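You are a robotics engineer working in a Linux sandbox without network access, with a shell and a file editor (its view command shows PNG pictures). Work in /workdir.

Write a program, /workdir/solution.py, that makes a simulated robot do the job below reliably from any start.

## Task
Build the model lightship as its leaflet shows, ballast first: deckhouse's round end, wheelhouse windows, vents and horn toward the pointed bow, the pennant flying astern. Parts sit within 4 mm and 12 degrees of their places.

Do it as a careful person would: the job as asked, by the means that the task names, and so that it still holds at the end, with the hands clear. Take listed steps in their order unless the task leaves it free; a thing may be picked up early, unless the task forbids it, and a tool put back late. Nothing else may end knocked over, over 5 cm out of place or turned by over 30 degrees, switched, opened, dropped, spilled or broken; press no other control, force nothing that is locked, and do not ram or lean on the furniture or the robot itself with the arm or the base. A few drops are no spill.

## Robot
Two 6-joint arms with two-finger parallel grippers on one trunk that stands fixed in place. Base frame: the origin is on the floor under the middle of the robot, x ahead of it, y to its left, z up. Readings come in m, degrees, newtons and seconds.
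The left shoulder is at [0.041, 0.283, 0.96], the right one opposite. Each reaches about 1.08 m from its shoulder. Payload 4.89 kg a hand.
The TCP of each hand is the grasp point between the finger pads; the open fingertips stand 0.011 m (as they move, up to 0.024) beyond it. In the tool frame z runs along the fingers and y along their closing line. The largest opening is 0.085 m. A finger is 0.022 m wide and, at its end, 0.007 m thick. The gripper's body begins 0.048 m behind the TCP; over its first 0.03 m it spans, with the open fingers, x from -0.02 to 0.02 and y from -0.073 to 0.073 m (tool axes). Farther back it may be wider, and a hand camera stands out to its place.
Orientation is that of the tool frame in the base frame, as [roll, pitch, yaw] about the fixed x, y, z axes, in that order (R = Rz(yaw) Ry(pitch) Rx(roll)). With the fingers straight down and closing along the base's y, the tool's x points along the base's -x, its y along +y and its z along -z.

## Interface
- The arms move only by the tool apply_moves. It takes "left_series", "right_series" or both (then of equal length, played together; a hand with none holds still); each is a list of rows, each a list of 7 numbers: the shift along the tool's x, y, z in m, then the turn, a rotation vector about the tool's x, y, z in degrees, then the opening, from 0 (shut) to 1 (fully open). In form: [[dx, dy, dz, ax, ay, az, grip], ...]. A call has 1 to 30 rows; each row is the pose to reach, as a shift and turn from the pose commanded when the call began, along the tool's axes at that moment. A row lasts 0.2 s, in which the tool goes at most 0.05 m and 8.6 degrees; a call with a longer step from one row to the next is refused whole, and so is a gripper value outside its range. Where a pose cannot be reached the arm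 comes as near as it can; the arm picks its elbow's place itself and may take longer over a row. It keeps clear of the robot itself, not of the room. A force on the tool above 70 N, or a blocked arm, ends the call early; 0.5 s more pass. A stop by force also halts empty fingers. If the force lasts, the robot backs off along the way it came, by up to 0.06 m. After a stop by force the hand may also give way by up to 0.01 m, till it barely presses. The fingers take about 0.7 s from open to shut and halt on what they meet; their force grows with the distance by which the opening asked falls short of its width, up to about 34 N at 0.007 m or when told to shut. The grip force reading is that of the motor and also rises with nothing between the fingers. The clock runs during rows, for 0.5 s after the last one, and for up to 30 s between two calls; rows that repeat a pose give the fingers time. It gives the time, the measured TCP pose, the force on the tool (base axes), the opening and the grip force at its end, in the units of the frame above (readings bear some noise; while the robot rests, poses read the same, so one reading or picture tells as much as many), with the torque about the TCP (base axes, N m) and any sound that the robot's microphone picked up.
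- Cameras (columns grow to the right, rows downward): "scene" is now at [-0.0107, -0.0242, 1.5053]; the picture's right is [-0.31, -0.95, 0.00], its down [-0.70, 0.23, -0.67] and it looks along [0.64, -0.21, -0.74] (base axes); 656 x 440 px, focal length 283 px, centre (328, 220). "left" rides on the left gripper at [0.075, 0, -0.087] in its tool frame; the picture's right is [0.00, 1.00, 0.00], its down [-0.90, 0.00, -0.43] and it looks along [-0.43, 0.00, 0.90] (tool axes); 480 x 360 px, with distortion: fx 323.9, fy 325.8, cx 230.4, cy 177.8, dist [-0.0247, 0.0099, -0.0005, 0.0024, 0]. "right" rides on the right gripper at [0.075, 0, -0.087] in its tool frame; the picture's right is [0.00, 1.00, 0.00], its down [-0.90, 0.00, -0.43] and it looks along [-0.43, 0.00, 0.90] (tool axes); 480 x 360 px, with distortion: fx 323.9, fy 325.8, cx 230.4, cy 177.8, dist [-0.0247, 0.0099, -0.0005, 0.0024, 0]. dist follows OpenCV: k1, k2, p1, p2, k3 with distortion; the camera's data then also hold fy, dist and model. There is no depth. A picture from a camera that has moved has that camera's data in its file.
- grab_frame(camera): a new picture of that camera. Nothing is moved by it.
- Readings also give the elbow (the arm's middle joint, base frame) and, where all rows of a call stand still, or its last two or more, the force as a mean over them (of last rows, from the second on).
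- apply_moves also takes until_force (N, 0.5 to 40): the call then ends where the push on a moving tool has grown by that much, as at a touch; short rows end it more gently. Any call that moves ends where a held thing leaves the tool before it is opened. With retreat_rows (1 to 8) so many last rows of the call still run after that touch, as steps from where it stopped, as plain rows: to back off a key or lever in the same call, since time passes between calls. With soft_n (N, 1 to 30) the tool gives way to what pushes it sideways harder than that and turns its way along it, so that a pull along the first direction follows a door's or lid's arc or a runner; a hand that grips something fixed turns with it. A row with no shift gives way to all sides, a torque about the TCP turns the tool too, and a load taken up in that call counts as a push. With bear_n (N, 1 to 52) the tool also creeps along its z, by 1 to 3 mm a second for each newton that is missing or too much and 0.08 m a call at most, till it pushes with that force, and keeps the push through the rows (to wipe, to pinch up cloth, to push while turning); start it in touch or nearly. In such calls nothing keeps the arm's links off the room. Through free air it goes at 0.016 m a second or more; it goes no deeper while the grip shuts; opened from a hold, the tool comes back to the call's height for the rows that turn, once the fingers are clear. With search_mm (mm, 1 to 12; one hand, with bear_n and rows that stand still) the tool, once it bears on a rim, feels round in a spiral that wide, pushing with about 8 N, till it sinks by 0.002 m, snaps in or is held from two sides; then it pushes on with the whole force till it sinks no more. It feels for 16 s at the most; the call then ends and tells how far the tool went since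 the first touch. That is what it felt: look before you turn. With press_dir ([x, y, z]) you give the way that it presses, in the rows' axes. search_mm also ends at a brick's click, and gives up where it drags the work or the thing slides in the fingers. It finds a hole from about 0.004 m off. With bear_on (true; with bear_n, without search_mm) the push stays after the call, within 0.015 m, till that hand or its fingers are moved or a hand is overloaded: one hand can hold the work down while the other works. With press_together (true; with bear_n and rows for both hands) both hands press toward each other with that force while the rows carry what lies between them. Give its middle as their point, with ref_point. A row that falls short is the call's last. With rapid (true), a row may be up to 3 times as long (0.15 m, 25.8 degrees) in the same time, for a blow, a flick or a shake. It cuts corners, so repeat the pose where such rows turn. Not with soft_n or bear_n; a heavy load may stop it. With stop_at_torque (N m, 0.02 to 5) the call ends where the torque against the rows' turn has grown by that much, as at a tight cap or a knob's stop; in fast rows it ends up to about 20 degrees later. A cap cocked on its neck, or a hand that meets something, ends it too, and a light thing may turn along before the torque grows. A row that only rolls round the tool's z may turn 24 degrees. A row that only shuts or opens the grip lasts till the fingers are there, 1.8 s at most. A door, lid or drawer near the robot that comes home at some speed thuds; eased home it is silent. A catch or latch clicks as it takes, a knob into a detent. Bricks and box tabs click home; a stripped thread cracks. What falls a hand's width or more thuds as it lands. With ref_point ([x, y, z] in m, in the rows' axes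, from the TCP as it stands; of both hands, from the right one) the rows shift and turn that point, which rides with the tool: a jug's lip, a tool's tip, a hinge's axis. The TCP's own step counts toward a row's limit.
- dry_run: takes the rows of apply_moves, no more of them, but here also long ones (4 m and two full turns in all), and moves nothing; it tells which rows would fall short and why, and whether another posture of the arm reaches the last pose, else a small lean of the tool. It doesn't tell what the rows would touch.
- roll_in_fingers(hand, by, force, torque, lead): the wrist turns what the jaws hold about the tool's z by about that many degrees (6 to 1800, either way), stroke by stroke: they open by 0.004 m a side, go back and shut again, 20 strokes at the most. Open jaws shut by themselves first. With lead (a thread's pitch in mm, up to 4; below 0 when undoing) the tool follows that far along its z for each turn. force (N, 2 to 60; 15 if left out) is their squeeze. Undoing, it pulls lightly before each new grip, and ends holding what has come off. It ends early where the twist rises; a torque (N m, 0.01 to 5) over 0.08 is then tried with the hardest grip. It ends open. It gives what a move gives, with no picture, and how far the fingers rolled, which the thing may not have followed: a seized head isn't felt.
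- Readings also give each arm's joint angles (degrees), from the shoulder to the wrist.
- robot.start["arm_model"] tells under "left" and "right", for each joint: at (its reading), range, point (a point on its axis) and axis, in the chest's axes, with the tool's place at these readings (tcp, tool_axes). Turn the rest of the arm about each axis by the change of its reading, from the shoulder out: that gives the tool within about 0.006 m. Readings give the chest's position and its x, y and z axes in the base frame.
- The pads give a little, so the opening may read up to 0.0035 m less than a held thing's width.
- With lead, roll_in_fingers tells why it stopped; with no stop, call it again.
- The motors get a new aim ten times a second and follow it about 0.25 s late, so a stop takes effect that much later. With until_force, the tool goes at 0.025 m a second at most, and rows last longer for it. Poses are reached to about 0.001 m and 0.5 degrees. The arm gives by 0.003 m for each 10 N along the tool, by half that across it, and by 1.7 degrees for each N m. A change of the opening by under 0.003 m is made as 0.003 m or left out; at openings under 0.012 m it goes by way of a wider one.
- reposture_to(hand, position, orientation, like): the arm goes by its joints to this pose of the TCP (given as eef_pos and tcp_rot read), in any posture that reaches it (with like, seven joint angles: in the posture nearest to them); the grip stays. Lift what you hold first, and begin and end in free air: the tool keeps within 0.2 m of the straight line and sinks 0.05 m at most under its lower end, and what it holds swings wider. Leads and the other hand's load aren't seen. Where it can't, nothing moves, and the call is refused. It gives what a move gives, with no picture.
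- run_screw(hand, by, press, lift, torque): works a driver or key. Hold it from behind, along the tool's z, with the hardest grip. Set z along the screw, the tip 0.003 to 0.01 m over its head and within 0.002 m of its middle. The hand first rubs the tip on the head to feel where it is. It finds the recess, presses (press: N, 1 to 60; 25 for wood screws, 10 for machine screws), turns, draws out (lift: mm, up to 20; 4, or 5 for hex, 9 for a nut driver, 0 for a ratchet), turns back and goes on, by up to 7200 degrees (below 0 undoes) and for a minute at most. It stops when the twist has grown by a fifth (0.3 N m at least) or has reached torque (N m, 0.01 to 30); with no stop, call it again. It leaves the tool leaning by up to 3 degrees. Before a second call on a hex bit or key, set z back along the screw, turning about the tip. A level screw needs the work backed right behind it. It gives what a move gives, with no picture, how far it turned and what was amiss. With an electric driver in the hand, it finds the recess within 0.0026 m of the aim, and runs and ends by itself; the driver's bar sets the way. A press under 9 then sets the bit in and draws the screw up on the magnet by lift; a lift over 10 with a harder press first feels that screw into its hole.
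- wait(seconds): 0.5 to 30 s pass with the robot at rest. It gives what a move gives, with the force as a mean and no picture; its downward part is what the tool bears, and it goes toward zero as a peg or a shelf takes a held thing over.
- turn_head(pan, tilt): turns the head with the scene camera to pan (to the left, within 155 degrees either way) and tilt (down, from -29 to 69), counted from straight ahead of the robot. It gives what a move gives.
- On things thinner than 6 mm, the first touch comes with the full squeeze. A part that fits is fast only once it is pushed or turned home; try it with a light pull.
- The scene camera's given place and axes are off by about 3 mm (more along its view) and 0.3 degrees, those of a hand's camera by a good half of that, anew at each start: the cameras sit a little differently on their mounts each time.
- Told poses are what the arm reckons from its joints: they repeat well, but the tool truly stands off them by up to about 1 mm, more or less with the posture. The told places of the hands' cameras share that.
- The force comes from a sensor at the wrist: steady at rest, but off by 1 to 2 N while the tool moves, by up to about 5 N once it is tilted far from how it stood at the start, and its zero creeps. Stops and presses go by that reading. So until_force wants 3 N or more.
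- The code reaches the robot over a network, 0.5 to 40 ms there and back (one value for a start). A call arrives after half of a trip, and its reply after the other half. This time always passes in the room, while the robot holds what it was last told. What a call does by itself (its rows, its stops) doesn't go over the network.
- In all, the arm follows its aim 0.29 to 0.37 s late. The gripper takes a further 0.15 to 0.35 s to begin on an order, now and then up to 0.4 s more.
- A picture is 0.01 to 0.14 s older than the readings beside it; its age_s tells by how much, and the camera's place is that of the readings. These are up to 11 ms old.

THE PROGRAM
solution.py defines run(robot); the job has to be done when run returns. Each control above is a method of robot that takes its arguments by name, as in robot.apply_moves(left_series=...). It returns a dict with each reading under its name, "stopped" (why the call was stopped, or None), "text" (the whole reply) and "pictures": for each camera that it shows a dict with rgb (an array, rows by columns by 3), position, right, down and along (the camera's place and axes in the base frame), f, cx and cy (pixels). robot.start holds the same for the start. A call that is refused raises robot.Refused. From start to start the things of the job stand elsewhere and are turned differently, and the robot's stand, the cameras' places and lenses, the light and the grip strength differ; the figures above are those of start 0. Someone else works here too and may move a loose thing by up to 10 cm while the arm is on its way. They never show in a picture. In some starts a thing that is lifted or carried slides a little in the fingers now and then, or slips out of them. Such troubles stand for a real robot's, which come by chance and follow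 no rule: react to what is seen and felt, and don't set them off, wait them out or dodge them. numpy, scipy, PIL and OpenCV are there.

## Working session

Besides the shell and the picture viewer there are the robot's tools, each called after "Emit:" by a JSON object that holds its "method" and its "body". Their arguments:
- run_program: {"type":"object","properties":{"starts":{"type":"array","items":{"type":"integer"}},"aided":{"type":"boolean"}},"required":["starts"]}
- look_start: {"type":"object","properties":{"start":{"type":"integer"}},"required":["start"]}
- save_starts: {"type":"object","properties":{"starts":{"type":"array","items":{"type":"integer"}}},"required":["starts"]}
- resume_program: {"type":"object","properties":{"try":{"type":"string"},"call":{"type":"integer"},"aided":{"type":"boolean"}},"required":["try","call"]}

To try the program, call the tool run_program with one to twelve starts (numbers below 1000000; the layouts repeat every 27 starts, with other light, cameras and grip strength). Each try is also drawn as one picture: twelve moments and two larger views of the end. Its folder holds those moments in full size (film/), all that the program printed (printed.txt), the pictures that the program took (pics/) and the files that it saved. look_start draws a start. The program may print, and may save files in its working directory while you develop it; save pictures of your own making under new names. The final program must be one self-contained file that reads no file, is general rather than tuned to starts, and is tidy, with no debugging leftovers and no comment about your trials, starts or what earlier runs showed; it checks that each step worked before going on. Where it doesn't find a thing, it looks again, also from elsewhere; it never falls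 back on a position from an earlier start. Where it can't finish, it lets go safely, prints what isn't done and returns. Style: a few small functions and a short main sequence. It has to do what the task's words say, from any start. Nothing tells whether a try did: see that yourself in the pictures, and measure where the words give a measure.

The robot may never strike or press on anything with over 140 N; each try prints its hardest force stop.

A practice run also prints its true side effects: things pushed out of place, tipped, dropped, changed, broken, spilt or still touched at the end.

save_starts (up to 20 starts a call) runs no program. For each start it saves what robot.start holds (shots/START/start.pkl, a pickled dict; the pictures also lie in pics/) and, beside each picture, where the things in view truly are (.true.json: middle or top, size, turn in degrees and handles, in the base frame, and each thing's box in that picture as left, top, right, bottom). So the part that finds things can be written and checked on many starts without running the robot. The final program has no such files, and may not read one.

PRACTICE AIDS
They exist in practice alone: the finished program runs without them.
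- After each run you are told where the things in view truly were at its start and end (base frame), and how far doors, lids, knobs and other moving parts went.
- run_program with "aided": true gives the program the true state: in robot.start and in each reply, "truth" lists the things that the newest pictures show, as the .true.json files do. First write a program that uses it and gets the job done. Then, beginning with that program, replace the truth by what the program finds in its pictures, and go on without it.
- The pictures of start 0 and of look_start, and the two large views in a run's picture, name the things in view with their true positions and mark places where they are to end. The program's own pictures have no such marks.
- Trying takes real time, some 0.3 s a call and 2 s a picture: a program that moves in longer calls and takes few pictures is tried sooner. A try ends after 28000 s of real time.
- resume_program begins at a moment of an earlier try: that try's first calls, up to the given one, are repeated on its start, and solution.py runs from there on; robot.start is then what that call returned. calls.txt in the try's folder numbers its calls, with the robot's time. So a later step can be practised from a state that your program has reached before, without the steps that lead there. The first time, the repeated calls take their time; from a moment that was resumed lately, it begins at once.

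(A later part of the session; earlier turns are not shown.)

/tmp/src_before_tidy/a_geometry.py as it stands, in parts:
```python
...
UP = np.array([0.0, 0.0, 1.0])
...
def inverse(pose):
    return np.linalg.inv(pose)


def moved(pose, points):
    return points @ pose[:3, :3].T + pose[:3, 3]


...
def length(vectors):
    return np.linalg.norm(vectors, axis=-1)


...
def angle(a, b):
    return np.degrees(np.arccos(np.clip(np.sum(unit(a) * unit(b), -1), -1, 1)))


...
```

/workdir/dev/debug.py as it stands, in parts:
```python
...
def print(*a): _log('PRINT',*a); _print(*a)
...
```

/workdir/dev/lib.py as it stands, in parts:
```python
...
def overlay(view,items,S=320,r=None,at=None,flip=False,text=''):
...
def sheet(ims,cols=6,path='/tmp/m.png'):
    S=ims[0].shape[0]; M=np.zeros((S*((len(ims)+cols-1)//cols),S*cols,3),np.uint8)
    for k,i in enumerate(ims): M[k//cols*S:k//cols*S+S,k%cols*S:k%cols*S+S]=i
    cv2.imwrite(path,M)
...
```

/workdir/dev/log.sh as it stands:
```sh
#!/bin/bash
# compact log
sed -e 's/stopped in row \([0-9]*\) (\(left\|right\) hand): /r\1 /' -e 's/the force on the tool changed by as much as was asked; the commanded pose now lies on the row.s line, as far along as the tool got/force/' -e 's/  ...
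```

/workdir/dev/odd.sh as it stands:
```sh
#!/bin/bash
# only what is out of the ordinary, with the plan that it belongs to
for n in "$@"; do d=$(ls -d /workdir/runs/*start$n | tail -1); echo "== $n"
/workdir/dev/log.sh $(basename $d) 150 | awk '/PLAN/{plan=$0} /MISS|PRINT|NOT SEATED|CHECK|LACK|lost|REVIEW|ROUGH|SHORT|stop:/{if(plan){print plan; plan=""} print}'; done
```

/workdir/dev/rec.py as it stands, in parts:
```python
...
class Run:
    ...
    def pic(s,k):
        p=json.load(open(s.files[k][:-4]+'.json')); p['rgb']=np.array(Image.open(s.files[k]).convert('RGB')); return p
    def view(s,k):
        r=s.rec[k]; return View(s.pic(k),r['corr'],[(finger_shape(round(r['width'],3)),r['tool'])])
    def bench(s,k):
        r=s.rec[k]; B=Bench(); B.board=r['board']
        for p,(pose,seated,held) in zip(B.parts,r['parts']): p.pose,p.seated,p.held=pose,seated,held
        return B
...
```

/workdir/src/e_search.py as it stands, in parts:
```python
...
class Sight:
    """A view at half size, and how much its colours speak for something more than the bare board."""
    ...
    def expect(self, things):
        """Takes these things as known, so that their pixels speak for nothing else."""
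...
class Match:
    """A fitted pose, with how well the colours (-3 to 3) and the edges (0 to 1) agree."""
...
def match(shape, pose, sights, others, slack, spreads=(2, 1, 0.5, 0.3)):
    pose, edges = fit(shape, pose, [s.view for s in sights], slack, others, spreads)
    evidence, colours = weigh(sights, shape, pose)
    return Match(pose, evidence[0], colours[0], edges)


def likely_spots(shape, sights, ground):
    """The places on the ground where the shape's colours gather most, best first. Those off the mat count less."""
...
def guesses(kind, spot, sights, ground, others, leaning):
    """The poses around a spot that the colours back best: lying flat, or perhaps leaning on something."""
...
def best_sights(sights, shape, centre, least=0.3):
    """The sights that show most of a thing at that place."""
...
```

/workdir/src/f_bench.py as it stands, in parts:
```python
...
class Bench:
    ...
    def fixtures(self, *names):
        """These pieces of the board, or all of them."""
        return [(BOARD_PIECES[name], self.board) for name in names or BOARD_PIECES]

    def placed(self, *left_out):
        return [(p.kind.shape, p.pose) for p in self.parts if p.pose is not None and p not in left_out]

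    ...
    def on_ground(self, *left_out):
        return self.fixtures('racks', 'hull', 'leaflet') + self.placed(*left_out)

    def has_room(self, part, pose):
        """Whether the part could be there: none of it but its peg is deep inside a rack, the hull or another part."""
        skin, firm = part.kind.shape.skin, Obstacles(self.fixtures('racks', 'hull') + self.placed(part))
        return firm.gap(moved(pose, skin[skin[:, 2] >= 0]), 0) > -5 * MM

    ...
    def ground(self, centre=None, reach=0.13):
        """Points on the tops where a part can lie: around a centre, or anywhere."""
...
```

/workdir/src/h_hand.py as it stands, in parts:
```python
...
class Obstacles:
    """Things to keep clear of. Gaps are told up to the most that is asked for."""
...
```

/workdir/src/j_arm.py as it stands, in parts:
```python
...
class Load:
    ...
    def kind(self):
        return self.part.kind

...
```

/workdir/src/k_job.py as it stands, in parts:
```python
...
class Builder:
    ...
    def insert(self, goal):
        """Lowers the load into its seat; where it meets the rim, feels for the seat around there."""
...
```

```bash
cd /workdir; dev/log.sh 033_start308 170 | tail -32; dev/odd.sh 307 309 310 311 312
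```

```text
[39 50 97 v11] search windlass q0.91 c1.2 e0.79 at [256.6 -180.7 17.5] tilt 4
[39 50 98 v11] search lantern q1.05 c2.2 e0.83 at [-284. -161.1 18. ] tilt 1
[39 50 100 v11] search lantern q1.04 c2.3 e0.81 at [-396.9 -214.3 12.4] tilt 0
[39 50 102 v11] search pennant q1.05 c2.7 e0.78 at [-269. -15.6 40. ] tilt 0
[39 50 105 v11] search cowl vent q1.10 c2.8 e0.82 at [182.9 -76.1 24.2] tilt 1
[39 50 109 v11] search cowl vent q1.09 c2.7 e0.82 at [-44.8 -93.2 25. ] tilt 1
[39 50 111 v11] search fog horn q0.99 c2.7 e0.72 at [287.1 101.3 10. ] tilt 44
[47 88 161 v13] board e0.79 [-0. 0.1 0. ]mm [0. -0. -0.]d
[47 88 163 v13] search ballast q1.05 c2.7 e0.63 at [-311.3 129.2 16.9] tilt 0
[47 88 164 v13] PLAN ballast L cost 2.2 (grasp 0.6 w26) lean 0,0 tilt 0 from [-311.3 129.2 16.9] 1s
[50 96 176 v14] pregrasp q1.12 e0.73 [0.2 -0.1 -0.7]mm [-0. -0.5 0.1]d
[54 102 191 v14] taken w25.9
[56 110 208 v14] stop: r9 the held thing left the tool; the commanded pose is now the measured one [0.3, 0.2, 0.1] | 
[56 110 208 v14] PRINT ballast: the left arm stopped short: r9 the held thing left the tool; the commanded pose is now the measured one
[56 110 208 v14] MISHAP
[65 122 227 v16] board e0.62 [-0.3 0.1 0.5]mm [0. -0. 0.]d
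[65 122 227 v16] board e0.62 [-0. 0. 0.]mm [0. -0. 0.]d
[65 122 227 v16] CHECK FAILED 2 e0.39
[71 129 239 v18] board e0.73 [0.3 -0.2 0. ]mm [0. -0. -0.]d
[71 129 254 v18] search ballast None
[71 129 268 v18] search ballast None
[71 129 268 v18] lost: ['ballast']
[108 203 377 v30] board e0.77 [0.1 -0.1 -0.8]mm [-0. 0. -0.]d
[108 203 385 v30] search ballast None
[108 203 391 v30] search ballast None
[108 203 391 v30] lost: ['ballast']
[183 304 556 v54] board e0.79 [-0.2 -0.1 0.3]mm [-0.1 0. 0. ]d
[183 304 567 v54] search ballast None
[183 304 571 v54] search ballast None
[183 304 571 v54] lost: ['ballast']
[183 304 571 v54] PRINT Giving up: the ballast is not to be found.
[184 325 600 v54] PRINT Not in place: ballast, deckhouse, cowl vent, cowl vent, lifeboat, funnel, wheelhouse, fog horn, pennant, windlass, skylight, mast, mast, lantern, 
== 307
[73 145 301 v19] PLAN deckhouse R cost 0.4 (grasp 0.0 w50) lean 0,0 tilt 0 from [360.4 19.2 15.3] 3s
[80 163 335 v20] stop: r5 the held thing left the tool; the commanded pose is now the measured one [-0.3, -0.9, -0.4] | 
[80 163 335 v20] PRINT deckhouse: the right arm stopped short: r5 the held thing left the tool; the commanded pose is now the measured one
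[174 320 674 v42] PLAN lifeboat L cost 4.4 (grasp 1.2 w21) lean 31,30 tilt 1 from [9. -132.2 16.2] 2s
[182 338 699 v43] PRINT DROP lifeboat 8 [-53.3 -40.2 148.5]
[185 342 710 v43] PRINT lifeboat: dropped
[194 354 728 v45] CHECK FAILED 2 e0.28
[256 456 950 v60] PLAN funnel R cost 0.2 (grasp 0.0 w22) lean 0,0 tilt 0 from [333. -207.9 31.3] 1s
[264 472 976 v61] PRINT DROP funnel 6 [249.8 -150.9 205.4]
[267 476 995 v61] PRINT funnel: dropped
[276 488 1015 v63] CHECK FAILED 2 e0.32
[314 551 1148 v73] PLAN wheelhouse L cost 0.4 (grasp 0.0 w40) lean 0,0 tilt 0 from [223.2 -182.9 24.4] 1s
[324 575 1186 v74] PRINT DROP wheelhouse 3 [186.2 -129.7 93.2]
[327 579 1198 v74] PRINT wheelhouse: dropped
[336 591 1217 v76] CHECK FAILED 2 e0.23
[377 671 1519 v86] PLAN fog horn L cost 6.0 (grasp 2.8 w28) lean 7,7 tilt 86 from [-44.6 -223.4 2.2] STOP at [-15.9 -146.9 10.1] tilt 86 137s
[385 714 1578 v87] PRINT DROP fog horn 5 [-10.5 -155.1 98.7]
[388 719 1589 v87] PRINT fog horn: dropped
[403 740 1630 v91] PLAN fog horn R cost 5.7 (grasp 4.4 w30) lean 7,7 tilt 89 from [-54.5 -138.9 8.3] STOP at [-0.9 -159.2 10.5] tilt 89 8s
[416 777 1696 v92] MISS [-1. 4.6 -0. ]mm [-0.1 0.1 0. ]d
[479 888 1938 v106] PLAN windlass R cost 1.4 (grasp 0.8 w17) lean 1,0 tilt 1 from [282.5 -51.1 19.1] 1s
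[486 901 1967 v107] stop: r5 the held thing left the tool; the commanded pose is now the measured one [-0.4, -0.5, -0.3] | 
[486 901 1967 v107] PRINT windlass: the right arm stopped short: r5 the held thing left the tool; the commanded pose is now the measured one
[501 922 2007 v111] PLAN windlass R cost 2.1 (grasp 1.4 w17) lean 2,2 tilt 91 from [299.8 -66.7 13. ] STOP at [-3.5 -154.3 17.1] tilt 91 3s
[514 958 2091 v112] MISS [0.7 -4.7 0.7]mm [0.2 -0. 0.2]d
[657 1204 2704 v144] PLAN lantern L cost 0.1 (grasp 0.0 w24) lean 1,0 tilt 1 from [-253.2 -66.2 18.7] 0s
[660 1210 2714 v145] PRINT lantern: it has moved
[669 1222 2732 v147] PLAN lantern L cost 0.3 (grasp 0.0 w24) lean 9,0 tilt 9 from [-253.2 -64.8 20.1] 0s
[707 1283 2868 v157] REVIEW [] [0.77, 0.77, 0.76, 0.82, 0.87, 0.86, 0.79, 0.81, 0.77, 0.73, 0.76, 0.79, 0.82, 0.81]
[708 1288 2875 v157] PRINT The lightship is built.
== 309
[158 294 636 v37] PLAN lifeboat L cost 1.7 (grasp 1.4 w49) lean 1,0 tilt 1 from [-155.9 85.8 15.9] STOP at [-160. -120. 20.] tilt 0 3s
[166 313 671 v38] PRINT DROP lifeboat 6 [-156.8 21.9 148. ]
[169 317 682 v38] PRINT lifeboat: dropped
[184 350 749 v42] PLAN lifeboat R cost 7.3 (grasp 3.4 w49) lean 24,45 tilt 67 from [-144.3 -35.9 90.2] STOP at [-160. -120. 20.] tilt 0 3s
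[203 392 848 v45] stop: r7 the held thing left the tool; the commanded pose is now the measured one [1.4, -0.2, -0.6] | 
[203 392 848 v45] MISS [-0.3 -0.4 4.3]mm [0.2 0.1 0.1]d
[206 394 856 v46] PRINT lifeboat: it has slipped out
[223 423 977 v50] PLAN lifeboat L cost 7.4 (grasp 5.6 w16) lean 2,1 tilt 77 from [-120.4 -175.1 7.9] STOP at [-130.4 -178.7 10.6] tilt 76 73s
[233 473 1061 v51] MISS [-0.3 4.5 -1.5]mm [-0.2 0.1 -0.1]d
[320 616 1374 v70] PLAN wheelhouse R cost 0.4 (grasp 0.0 w40) lean 0,0 tilt 0 from [70.1 -198.7 24.7] 1s
[328 634 1410 v71] PRINT DROP wheelhouse 2 [68.8 -171.8 93.7]
[331 638 1418 v71] PRINT wheelhouse: dropped
[340 649 1435 v73] CHECK FAILED 2 e0.30
[346 658 1470 v75] lost: ['wheelhouse']
[398 793 1757 v91] lost: ['wheelhouse']
[478 946 2099 v117] lost: ['wheelhouse']
[478 946 2099 v117] PRINT Giving up: the wheelhouse is not to be found.
[479 981 2146 v117] PRINT Not in place: wheelhouse, fog horn, pennant, windlass, skylight, mast, mast, lantern, lantern.
== 310
[98 179 370 v25] PLAN cowl vent R cost 1.2 (grasp 0.8 w18) lean 1,0 tilt 1 from [9.2 -95. 24.8] 2s
[106 195 401 v26] PRINT DROP cowl vent 4 [4.4 -52.2 144.1]
[109 199 411 v26] PRINT cowl vent: dropped
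[118 211 430 v28] CHECK FAILED 2 e0.28
[133 239 480 v32] PLAN cowl vent R cost 9.8 (grasp 4.0 w15) lean 46,45 tilt 89 from [23.3 -90.8 7.5] 4s
[152 281 567 v35] MISS [-0. -0.1 11.7]mm [0.2 -0.2 0.2]d
[158 290 604 v36] stop: r10 force [-0.2, -0.1, 0.5] | 
[158 290 604 v36] MISS [-0. 1.3 10.8]mm [0.4 0.3 -0.3]d
[164 299 637 v37] stop: r9 force [0.4, -0.1, 0.0] | 
[164 299 637 v37] MISS [-0.4 0. 11.1]mm [0.6 0.1 0. ]d
[170 308 669 v38] stop: r9 force [1.0, 0.3, 0.1] | 
[170 308 669 v38] MISS [-0. 1.8 10.5]mm [0.6 0.2 -0.1]d
[175 314 686 v39] MISS [0.1 0.1 11.3]mm [0.2 -0. -0. ]d
[180 321 705 v40] MISS [-0. 0.6 11.4]mm [0.2 0.1 -0.2]d
[185 328 727 v41] MISS [-0.4 -0. 11.1]mm [0.1 -0. 0.2]d
[191 337 756 v42] stop: r9 force [0.4, -0.5, -0.5] | 
[191 337 756 v42] MISS [-0.8 1. 10.3]mm [0.6 -0. -0.3]d
[197 346 789 v43] stop: r9 force [-0.5, -0.2, -1.0] | 
[197 346 789 v43] MISS [0.3 1.2 8.6]mm [0.5 0.3 -0.2]d
[203 356 829 v44] stop: r9 force [-1.3, 0.2, -0.5] | 
[203 356 829 v44] MISS [-0.1 2.6 11.1]mm [0.5 0.1 0. ]d
[209 365 865 v45] stop: r10 force [0.5, 0.4, -2.2] | 
[209 365 865 v45] MISS [-0.3 1.6 8. ]mm [0.7 0. -0.3]d
[215 374 900 v46] stop: r9 force [0.1, 0.1, -2.3] | 
[215 374 900 v46] MISS [0.2 0.1 6.4]mm [0.2 0.4 0.2]d
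[226 389 947 v48] CHECK FAILED 1 e0.37
[232 397 960 v50] CHECK FAILED 2 e0.50
[286 514 1192 v61] PLAN cowl vent L cost 0.2 (grasp 0.0 w15) lean 1,0 tilt 1 from [-163.3 -212.1 19.7] 0s
[295 532 1220 v62] PRINT DROP cowl vent 7 [-102.6 -85.6 137.5]
[298 536 1229 v62] PRINT cowl vent: dropped
[307 547 1248 v64] CHECK FAILED 2 e0.20
[319 566 1284 v68] PLAN cowl vent L cost 5.1 (grasp 4.4 w49) lean 3,3 tilt 90 from [-72.1 -85.3 7.7] STOP at [-10.8 -98.3 11.7] tilt 90 5s
[330 597 1346 v69] MISS [-0.8 4.6 -0.2]mm [0. 0.1 0.1]d
[339 609 1368 v71] PLAN cowl vent L cost 9.1 (grasp 4.0 w15) lean 46,45 tilt 90 from [0.1 -105.6 7.8] 0s
[356 640 1447 v74] stop: r9 force [3.6, 0.6, 0.5] | 
[356 640 1447 v74] MISS [0.2 1.6 11.1]mm [0.4 -0.1 0.2]d
[361 646 1471 v75] MISS [-0.1 0.7 11.2]mm [0.6 -0.2 0.2]d
[367 656 1507 v76] stop: r10 force [3.9, 1.1, 0.4] | 
[367 656 1507 v76] MISS [0.3 0.2 10.8]mm [0.5 -0.4 0.2]d
[373 664 1541 v77] stop: r8 force [4.0, 0.8, 1.4] | 
[373 664 1541 v77] MISS [2. 0.7 10.7]mm [0.4 -0.3 0.1]d
[378 671 1562 v78] MISS [-0.5 0.4 11.4]mm [0.5 0. 0.2]d
[384 680 1598 v79] stop: r8 force [3.3, 1.2, 1.1] | 
[384 680 1598 v79] MISS [0.2 1.4 11.7]mm [0.3 0.1 0.3]d
[390 689 1634 v80] stop: r8 force [3.7, 1.2, 0.3] | 
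[390 689 1634 v80] MISS [0.4 1.6 11. ]mm [0.6 -0.2 -0.1]d
[395 696 1653 v81] MISS [-0.5 0.3 12.2]mm [0.3 0.2 -0. ]d
[488 849 2016 v102] PLAN wheelhouse R cost 4.4 (grasp 0.0 w40) lean 55,30 tilt 85 from [468. 11.3 10.9] STOP at [268. -120. 20.] tilt 0 2s
[496 869 2054 v103] PRINT DROP wheelhouse 8 [387. -56.1 151. ]
[499 874 2066 v103] PRINT wheelhouse: dropped
[565 1012 2551 v116] PLAN fog horn R cost 4.7 (grasp 4.1 w37 ROUGH) lean 0,0 tilt 43 from [103.2 82.7 10.6] STOP at [227. -38. 12.5] tilt 43 175s
[565 1012 2551 v116] PLAN fog horn R cost 4.7 (grasp 4.1 w37 ROUGH) lean 0,0 tilt 43 from [103.2 82.7 10.6] STOP at [227. -38. 12.5] tilt 43 175s
[576 1064 2654 v117] MISS [3. -0.2 -2.6]mm [-0.2 -0.2 0.3]d
[662 1226 3042 v134] PLAN windlass R cost 1.5 (grasp 0.8 w17) lean 1,0 tilt 1 from [341.2 -210.9 13.3] 1s
[671 1246 3076 v135] PRINT DROP windlass 8 [254.7 -82.3 117.1]
[674 1250 3092 v135] PRINT windlass: dropped
[683 1262 3111 v137] CHECK FAILED 2 e0.24
[695 1278 3137 v141] PLAN windlass R cost 1.6 (grasp 1.0 w17) lean 0,0 tilt 0 from [246. -65.9 18.9] 1s
[711 1307 3230 v144] stop: r13 force [-0.4, -0.1, 1.9] | 
[749 1376 3386 v153] PLAN mast R cost 0.2 (grasp 0.0 w16) lean 0,0 tilt 0 from [379.7 -120.5 68.4] 0s
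[757 1393 3417 v154] PRINT DROP mast 7 [279.9 -60.9 240.4]
[760 1397 3433 v154] PRINT mast: dropped
[769 1409 3451 v156] CHECK FAILED 2 e0.30
[781 1426 3910 v160] PLAN mast L cost 8.2 (grasp 6.3 w13 ROUGH) lean 20,20 tilt 90 from [208.6 35.8 7.9] STOP at [35.1 -155.2 11.7] tilt 90 433s
[781 1426 3910 v160] PLAN mast L cost 8.2 (grasp 6.3 w13 ROUGH) lean 20,20 tilt 90 from [208.6 35.8 7.9] STOP at [35.1 -155.2 11.7] tilt 90 433s
[792 1484 3990 v161] stop: r17 the held thing left the tool; the commanded pose is now the measured one [0.6, 0.3, -1.0] | 
[792 1484 3990 v161] PRINT mast: the left arm stopped short: r17 the held thing left the tool; the commanded pose is now the measured one
[809 1515 4094 v165] PLAN mast R cost 15.1 (grasp 4.8 w11) lean 60,62 tilt 90 from [198.4 59.6 7.8] STOP at [-58.6 -183.1 11.4] tilt 90 53s
[821 1575 4178 v166] MISS [-3.7 0.8 -0.3]mm [-0.1 -0.1 0. ]d
[861 1656 4347 v174] PLAN mast L cost 0.1 (grasp 0.0 w16) lean 0,0 tilt 0 from [-369.7 -120.2 69.1] 0s
[869 1670 4378 v175] PRINT DROP mast 3 [-327.1 -93.8 171.8]
[872 1674 4402 v175] PRINT mast: dropped
[881 1687 4420 v177] CHECK FAILED 2 e0.30
[893 1704 4468 v181] PLAN mast L cost 7.1 (grasp 4.8 w11) lean 30,30 tilt 90 from [-236.9 -70.5 7.9] STOP at [-45.1 -140.4 11.7] tilt 90 21s
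[905 1753 4555 v182] MISS [-6.6 -0.5 0.2]mm [-0.2 0.5 0.1]d
[940 1813 4679 v190] PLAN lantern L cost 2.0 (grasp 0.0 w24) lean 30,30 tilt 1 from [-238.1 -20.3 18.7] 2s
[948 1832 4717 v191] LACK 3.8
[966 1860 4792 v196] PLAN lantern L cost 0.2 (grasp 0.0 w24) lean 1,0 tilt 1 from [-276.3 -170.3 18.9] 0s
[1003 1913 4890 v206] REVIEW [] [0.74, 0.81, 0.75, 0.85, 0.86, 0.88, 0.78, 0.81, 0.77, 0.67, 0.76, 0.77, 0.71, 0.82]
[1005 1919 4897 v206] PRINT The lightship is built.
== 311
[153 264 555 v37] PLAN lifeboat R cost 4.3 (grasp 1.2 w21) lean 31,30 tilt 1 from [-47.9 -158.1 16.1] 1s
[161 280 584 v38] PRINT DROP lifeboat 4 [-68.8 -73.2 133.9]
[164 284 595 v38] PRINT lifeboat: dropped
[173 296 615 v40] CHECK FAILED 2 e0.40
[185 313 817 v44] PLAN lifeboat R cost 8.0 (grasp 4.9 w41 ROUGH) lean 0,0 tilt 104 from [-90.6 -91. 14.5] STOP at [-6.4 -175.9 19.4] tilt 104 170s
[185 313 817 v44] PLAN lifeboat R cost 8.0 (grasp 4.9 w41 ROUGH) lean 0,0 tilt 104 from [-90.6 -91. 14.5] STOP at [-6.4 -175.9 19.4] tilt 104 170s
[195 364 908 v45] MISS [-1.2 -4.9 1.1]mm [0.1 0.1 -0.2]d
[229 422 1030 v52] PLAN lifeboat R cost 4.3 (grasp 1.2 w21) lean 29,30 tilt 1 from [-9.7 -174.9 16.5] 1s
[246 455 1110 v55] stop: r13 force [-0.5, -0.2, 0.2] | 
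[256 469 1138 v58] PLAN funnel R cost 0.1 (grasp 0.0 w22) lean 0,0 tilt 0 from [386.1 -50.3 35.9] 0s
[265 487 1172 v59] PRINT DROP funnel 7 [244.4 -6.5 134. ]
[268 493 1188 v59] PRINT funnel: dropped
[277 504 1205 v61] CHECK FAILED 2 e0.37
[315 565 1344 v71] PLAN wheelhouse R cost 0.5 (grasp 0.0 w40) lean 0,0 tilt 0 from [157.9 -180. 24.1] 1s
[324 586 1385 v72] PRINT DROP wheelhouse 6 [118.4 -87.3 193.6]
[327 590 1395 v72] PRINT wheelhouse: dropped
[336 602 1413 v74] CHECK FAILED 2 e0.29
[348 620 1450 v78] PLAN wheelhouse R cost 1.3 (grasp 0.6 w40) lean 1,1 tilt 104 from [150.5 -89.9 23.5] STOP at [-21. -176.1 30. ] tilt 104 2s
[359 647 1515 v79] MISS [-3.5 -0.4 0.8]mm [-0. -0.2 -0. ]d
[420 746 1739 v93] PLAN pennant R cost 2.6 (grasp 1.2 w12) lean 0,0 tilt 0 from [-248.3 -193.6 33.4] 1s
[436 773 1817 v96] stop: r13 force [-0.6, -0.1, 2.4] | 
[474 833 1983 v105] PLAN skylight L cost 4.2 (grasp 2.8 w30) lean 15,15 tilt 0 from [-261.2 -1.4 16.6] 2s
[485 859 2032 v106] PRINT DROP skylight 5 [-261. -2.3 186. ]
[488 863 2053 v106] PRINT skylight: dropped
[497 874 2071 v108] CHECK FAILED 2 e0.17
[509 892 2123 v112] PLAN skylight L cost 2.5 (grasp 0.6 w34) lean 19,19 tilt 86 from [-377.6 -56.9 14.3] STOP at [-13.8 -175.3 18.1] tilt 86 8s
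[519 934 2205 v113] MISS [-0.6 -3.5 -1.2]mm [0.1 -0.1 -0.3]d
[662 1200 2860 v144] PLAN lantern L cost 0.3 (grasp 0.0 w24) lean 0,0 tilt 0 from [-277.2 -74.2 18.6] 0s
[665 1206 2868 v145] PRINT lantern: it has moved
[674 1218 2888 v147] PLAN lantern L cost 0.3 (grasp 0.0 w24) lean 0,0 tilt 0 from [-277.3 -74.2 18.6] 0s
[713 1279 3020 v157] REVIEW [] [0.79, 0.79, 0.77, 0.85, 0.89, 0.86, 0.82, 0.85, 0.78, 0.7, 0.76, 0.81, 0.76, 0.82]
[714 1282 3024 v157] PRINT The lightship is built.
== 312
[46 91 185 v13] PLAN ballast L cost 2.0 (grasp 0.6 w26) lean 1,0 tilt 1 from [-286.1 -186.3 16.3] 1s
[54 107 217 v14] stop: r4 the held thing left the tool; the commanded pose is now the measured one [-0.9, -0.1, -0.4] | 
[54 107 217 v14] PRINT ballast: the left arm stopped short: r4 the held thing left the tool; the commanded pose is now the measured one
[64 126 244 v16] CHECK FAILED 2 e0.76
[104 199 395 v26] PLAN deckhouse R cost 0.4 (grasp 0.0 w50) lean 0,0 tilt 0 from [391.1 54.1 15.1] 3s
[111 222 436 v27] stop: r4 the held thing left the tool; the commanded pose is now the measured one [-0.6, -0.2, -0.2] | 
[111 222 436 v27] PRINT deckhouse: the right arm stopped short: r4 the held thing left the tool; the commanded pose is now the measured one
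[154 299 611 v37] PLAN cowl vent R cost 4.4 (grasp 2.0 w18) lean 30,30 tilt 0 from [76. -74.1 24.8] 2s
[163 320 646 v38] PRINT DROP cowl vent 4 [76. -73.7 155.2]
[166 324 653 v38] PRINT cowl vent: dropped
[175 335 668 v40] CHECK FAILED 2 e0.30
[187 354 710 v44] lost: ['cowl vent']
[226 416 823 v56] lost: ['cowl vent']
[300 522 1012 v80] lost: ['cowl vent']
[300 522 1012 v80] PRINT Giving up: the cowl vent is not to be found.
[301 555 1049 v80] PRINT Not in place: cowl vent, cowl vent, lifeboat, funnel, wheelhouse, fog horn, pennant, windlass, skylight, mast, mast, lantern,
```

```bash
cd /workdir; export OMP_NUM_THREADS=1; cat > dev/why.py <<'E'
# why.py RUN BENCHVIEW PARTINDEX VIEW... : what the search makes of these views
import sys; sys.path.insert(0,'/workdir/dev')
from rec import *
R=Run(sys.argv[1]); B=R.bench(int(sys.argv[2])); part=B.parts[int(sys.argv[3])]; part.pose=None; ks=[int(a) for a in sys.argv[4:]]
sights=[Sight(R.view(k),B.fixtures(),np.array([105.,105,85])) for k in ks]
for s in sights: s.expect(B.placed())
shape=part.kind.shape; others=B.on_ground(part); solid=Obstacles(others); ground=B.ground()
ims=[cv2.resize(R.pic(k)['rgb'][:,60:420,::-1],(300,300)) for k in ks[:4]]
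for spot in islice(likely_spots(shape,sights,ground),3):
    near=best_sights(sights,shape,spot+0.015*UP)
    print('spot',moved(inverse(B.board),spot)*1000,len(near))
    if not near: continue
    ms=sorted([match(shape,pose,near,others,(4,4,3,8,8,12)) for pose in guesses(part.kind,spot,near,ground,solid,True)],key=Match.rank)[::-1]
    for m in ms[:3]:
        print('  ',moved(inverse(B.board)@m.pose,shape.middle)*1000,f'tilt {angle(m.pose[:3,2],UP):.0f} q{m.quality:.2f} e{m.edges:.2f} c{m.colours:.1f} ev{m.evidence:.0f}',B.has_room(part,m.pose))
    if ms and len(ims)<8: ims+=[overlay(s.view,[(shape,ms[0].pose)],300) for s in near[:2]]
sheet(ims,4)
E
python3 dev/why.py 033_start308 19 0 17 18
```

```text
spot [15.01  5.09 80.05] 2
   [ 2.37  0.17 93.08] tilt 56 q0.85 e0.76 c0.9 ev1974 False
   [ 2.37  0.17 93.08] tilt 124 q0.85 e0.76 c0.9 ev1974 False
   [ 2.37  0.17 93.08] tilt 124 q0.85 e0.76 c0.9 ev1974 False
spot [-19.85  20.03  80.  ] 2
   [ 2.51  0.33 92.43] tilt 130 q0.61 e0.52 c0.9 ev1772 False
   [ 2.51  0.33 92.43] tilt 50 q0.61 e0.52 c0.9 ev1772 False
   [ 1.17  1.41 96.18] tilt 88 q0.52 e0.47 c0.6 ev1179 True
spot [-14.87 -19.81  80.  ] 2
   [ 2.41  0.16 92.97] tilt 125 q0.85 e0.76 c0.9 ev1981 False
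   [ 2.41  0.16 92.97] tilt 55 q0.85 e0.76 c0.9 ev1981 False
   [ 2.41  0.16 92.97] tilt 125 q0.85 e0.76 c0.9 ev1981 False
```

View /tmp/m.png

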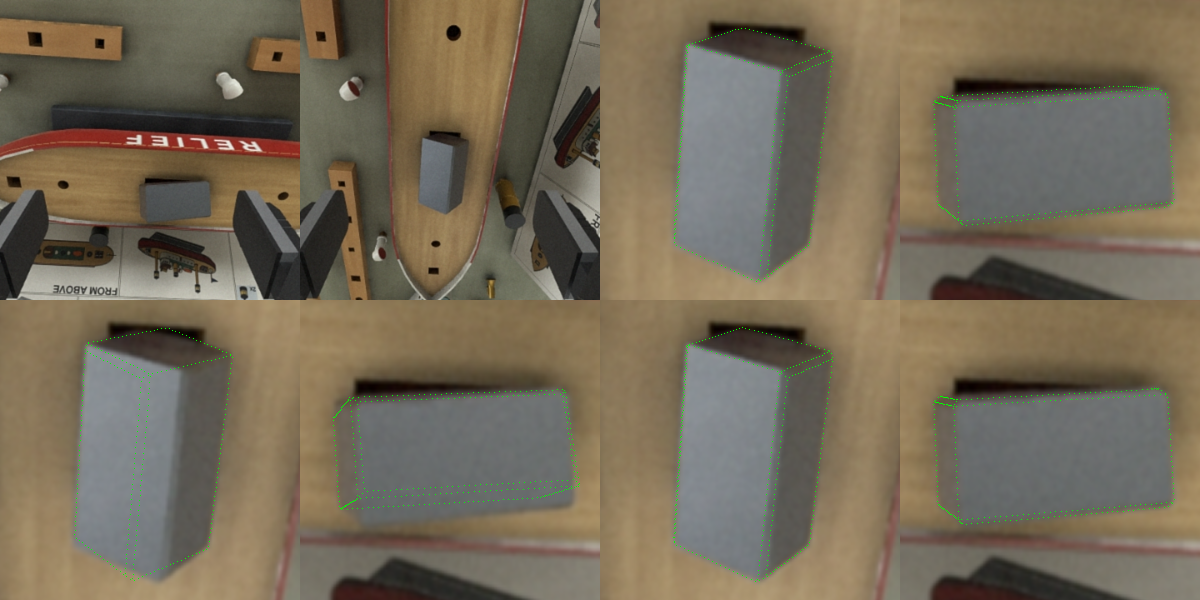

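```bash
cd /workdir; ls dev; for d in runs/0[2-3]*; do if grep -q "def admit" $d/solution.py; then echo -n "+"; fi; echo -n "$(basename $d) "; done
```

```text
__pycache__
allrests.py
collect.py
crops.py
data.py
debug.py
dragtest.py
drop.py
emptyseat.py
fitparts.py
fling.py
gt.pkl
handfit.py
inhand.py
kin.py
layouts.pkl
lib.py
loadtest.py
log.sh
mcshow.py
mcsource.py
mont.py
montecarlo.py
moves.py
mv.py
noplan.py
odd.sh
offset.py
ortho.py
palette.py
params.json
peek.py
pics.py
plans.sh
plantest.py
pmodels.py
rec.py
refit.py
showgrasp.py
showhand.py
slips.py
sub.py
tumble.py
verdict.py
why.py
020_start195 020_start196 020_start197 020_start199 020_start200 020_start201 021_start202 021_start203 022_start204 022_start205 022_start207 022_start208 022_start209 022_start210 023_start193 023_start211 023_start212 023_start213 023_start214 023_start215 +024_start225 +024_start233 +024_start236 +024_start240 +024_start241 +024_start243 +025_start247 +025_start248 +025_start252 +025_start253 +025_start265 +025_start267 +026_start253 +027_start253 +028_start253 +029_start253 +030_start255 +030_start256 +030_start258 +030_start262 +030_start279 +030_start280 +031_start301 +031_start302 +031_start303 +031_start304 +031_start305 +031_start306 032_start305 033_start307 033_start308 033_start309 033_start310 033_start311 033_start312 
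```

```bash
cd /workdir; for d in runs/02[0-3]*; do echo "$(basename $d): $(grep -c 'no way' $d/log.txt) $(tail -2 $d/printed.txt | head -1 | cut -c1-70) $(ls $d | grep noplan | head -2 | tr '\n' ' ')"; done; cat > /tmp/a.py <<'E'
import sys; sys.path.insert(0,'/workdir/dev')
from rec import *
# every known pose in old runs that has no room
for d in sorted(glob.glob('/workdir/runs/0[12]*/rec.pkl')):
    try: R=Run(os.path.basename(os.path.dirname(d)))
    except Exception as e: continue
    seen={}
    for k in range(12,len(R.rec),2):
        B=R.bench(k)
        if B.board is None: continue
        for i,p in enumerate(B.parts):
            if p.pose is not None and not p.seated:
                c=moved(inverse(B.board),p.centre)*1000
                if i in seen and length(seen[i]-c)<2: continue
                seen[i]=c
                if not B.has_room(p,p.pose): print(R.d[-12:],k,i,p.kind.name,c.round(),f'tilt {angle(p.pose[:3,2],UP):.0f}')
E
OMP_NUM_THREADS=1 python3 /tmp/a.py
```

```text
020_start195: 0 The lightship is built. 
020_start196: 0 fog horn: it has moved 
020_start197: 0 lantern: it has moved 
020_start199: 0 fog horn: the left arm stopped short: stopped in row 13 (left hand): t 
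020_start200: 0 The lightship is built. 
020_start201: 0 skylight: the fingers shut to 0 mm, not on it 
021_start202: 0 windlass: the right arm stopped short: stopped in row 4 (right hand):  
021_start203: 0 lantern: it has moved 
022_start204: 0 windlass: the right arm stopped short: stopped in row 5 (right hand):  
022_start205: 1 lantern: it has moved noplan63.pkl 
022_start207: 0 The lightship is built. 
022_start208: 0 The lightship is built. 
022_start209: 0 The lightship is built. 
022_start210: 0 deckhouse: it has moved 
023_start193: 0 The lightship is built. 
023_start211: 0 The lightship is built. 
023_start212: 0 The lightship is built. 
023_start213: 2 fog horn: the right arm stopped short: stopped in row 13 (right hand): noplan236.pkl noplan246.pkl 
023_start214: 0 Giving up: too many mishaps with the cowl vent. 
023_start215: 0 The lightship is built. 
013_start110 174 13 lantern [-74.  19.  90.] tilt 101
013_start113 22 0 ballast [-1.  0. 76.] tilt 0
013_start113 28 1 deckhouse [ 0.  0. 95.] tilt 0
013_start113 60 4 lifeboat [-167. -120.   17.] tilt 11
013_start113 78 4 lifeboat [-153. -120.   21.] tilt 17
013_start113 88 4 lifeboat [-154. -120.   23.] tilt 22
014_start125 28 1 deckhouse [ 0.  0. 96.] tilt 0
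014_start130 22 0 ballast [ 1. -0. 77.] tilt 1
014_start130 28 1 deckhouse [ 0.  0. 96.] tilt 0
015_start162 20 0 ballast [-1.  0. 76.] tilt 0
015_start162 26 1 deckhouse [ 0.  0. 95.] tilt 0
015_start162 238 11 mast [ 381. -120.   63.] tilt 0
015_start162 254 12 mast [-369. -119.   62.] tilt 0
015_start163 20 0 ballast [ 0. -0. 76.] tilt 0
015_start163 26 1 deckhouse [-1. -0. 95.] tilt 0
015_start163 186 11 mast [ 380. -121.   62.] tilt 0
015_start163 192 11 mast [-190. -175.    6.] tilt 92
015_start163 198 11 mast [-190. -175.    2.] tilt 90
015_start163 204 11 mast [-190. -175.    3.] tilt 90
015_start163 210 11 mast [-180. -175.    2.] tilt 90
015_start163 228 11 mast [-180. -175.    2.] tilt 90
015_start163 234 11 mast [-190. -175.    2.] tilt 89
015_start163 240 11 mast [-180. -175.    3.] tilt 90
015_start163 252 11 mast [-180. -175.    2.] tilt 90
015_start163 258 11 mast [-190. -175.    9.] tilt 89
015_start163 264 11 mast [-190. -174.    2.] tilt 90
015_start163 270 11 mast [-180. -175.    2.] tilt 90
015_start163 276 11 mast [-191. -175.    2.] tilt 89
015_start163 288 11 mast [-190. -175.    2.] tilt 90
015_start163 294 11 mast [-190. -174.    9.] tilt 89
015_start163 300 11 mast [-190. -175.    2.] tilt 90
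015_start163 306 11 mast [-190. -175.    1.] tilt 90
015_start163 312 11 mast [-180. -175.    2.] tilt 90
015_start163 318 11 mast [-190. -176.    2.] tilt 89
015_start164 20 0 ballast [ 0.  0. 76.] tilt 0
015_start164 26 1 deckhouse [ 0.  0. 95.] tilt 0
015_start164 144 7 fog horn [-17. -11.  98.] tilt 10
015_start164 226 11 mast [ 380. -120.   63.] tilt 0
015_start164 240 12 mast [-370. -119.   63.] tilt 0
015_start165 222 11 mast [ 381. -120.   63.] tilt 1
020_start199 30 1 deckhouse [-0.  0. 95.] tilt 0
021_start203 18 0 ballast [ 0. -0. 76.] tilt 0
021_start203 24 1 deckhouse [ 0. -1. 95.] tilt 0
022_start205 18 0 ballast [-1.  0. 66.] tilt 0
022_start205 30 0 ballast [ 0.  0. 76.] tilt 0
022_start205 36 1 deckhouse [ 0.  0. 95.] tilt 0
022_start209 110 1 deckhouse [-0. -1. 97.] tilt 1
022_start210 28 1 deckhouse [-0.  0. 96.] tilt 0
023_start213 12 7 fog horn [ 340. -112.    3.] tilt 94
023_start213 56 7 fog horn [ 336. -106.   11.] tilt 88
023_start213 58 7 fog horn [ 332. -109.   11.] tilt 90
025_start253 30 1 deckhouse [ 0.  0. 96.] tilt 0
```

```bash
cd /workdir; export OMP_NUM_THREADS=1; dev/log.sh 023_start213 150 | grep -i horn | head -14; python3 dev/why.py 023_start213 56 7 54 55
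```

```text
[39 51 125 v11] search fog horn q0.89 c2.2 e0.67 at [339.8 -111.7 3. ] tilt 94
[236 428 910 v55] search fog horn q0.90 c2.4 e0.66 at [335.7 -106.3 11.5] tilt 88
[236 428 915 v55] PRINT fog horn: there is no way to grasp it
[246 452 958 v57] search fog horn q0.82 c2.0 e0.62 at [332.5 -109.4 10.5] tilt 90
[246 452 961 v57] PRINT fog horn: there is no way to grasp it
[256 479 1008 v59] search fog horn q0.93 c2.4 e0.69 at [341.4 -99.7 19.1] tilt 8
[256 479 1010 v59] PLAN fog horn R cost 8.7 (grasp 3.6 w28) lean 31,30 tilt 8 from [341.4 -99.7 19.1] STOP at [-300. -120. 20.] tilt 0 2s
[264 503 1057 v60] PRINT fog horn: the right arm stopped short: r13 the held thing left the tool; the commanded pose is now the measured one
[273 514 1078 v62] search fog horn q0.97 c2.3 e0.74 at [276.4 -51.8 7.2] tilt 89
[279 523 1095 v64] search fog horn q0.96 c2.6 e0.70 at [275.9 -52.4 7.7] tilt 90
[279 523 1098 v64] PLAN fog horn R cost 3.4 (grasp 2.8 w28) lean 5,5 tilt 90 from [275.9 -52.4 7.7] STOP at [-2. -181. 11.1] tilt 90 3s
[299 562 1182 v67] search fog horn q0.97 c2.7 e0.70 at [-9.1 -174.9 8.1] tilt 86
[299 562 1183 v67] PLAN fog horn R cost 9.5 (grasp 4.4 w28) lean 27,60 tilt 86 from [-9.1 -174.9 8.1] 1s
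[319 596 1262 v71] seated fog horn [-0.1 0.1 0.2]mm [-0. 0. -0.9]d e0.81/0.49
spot [ 335. -100.    0.] 2
   [341.87 -99.41  19.27] tilt 8 q0.89 e0.73 c1.6 ev650 True
   [ 333.26 -103.13   13.92] tilt 159 q0.82 e0.59 c2.3 ev945 False
   [ 333.07 -102.98   13.64] tilt 159 q0.80 e0.59 c2.1 ev901 False
spot [ 349.69 -109.89   20.  ] 2
   [ 333.12 -103.01   13.79] tilt 159 q0.81 e0.59 c2.1 ev903 False
   [ 333.03 -103.02   13.64] tilt 159 q0.80 e0.59 c2.1 ev901 False
   [ 332.98 -102.97   13.65] tilt 159 q0.80 e0.59 c2.1 ev893 False
spot [ 310. -105.   -0.] 2
   [ 330.24 -104.93   13.94] tilt 157 q0.79 e0.57 c2.2 ev896 False
   [ 328.81 -102.74   13.66] tilt 160 q0.77 e0.53 c2.4 ev850 False
   [ 328.81 -102.74   13.66] tilt 160 q0.77 e0.53 c2.4 ev850 False
```

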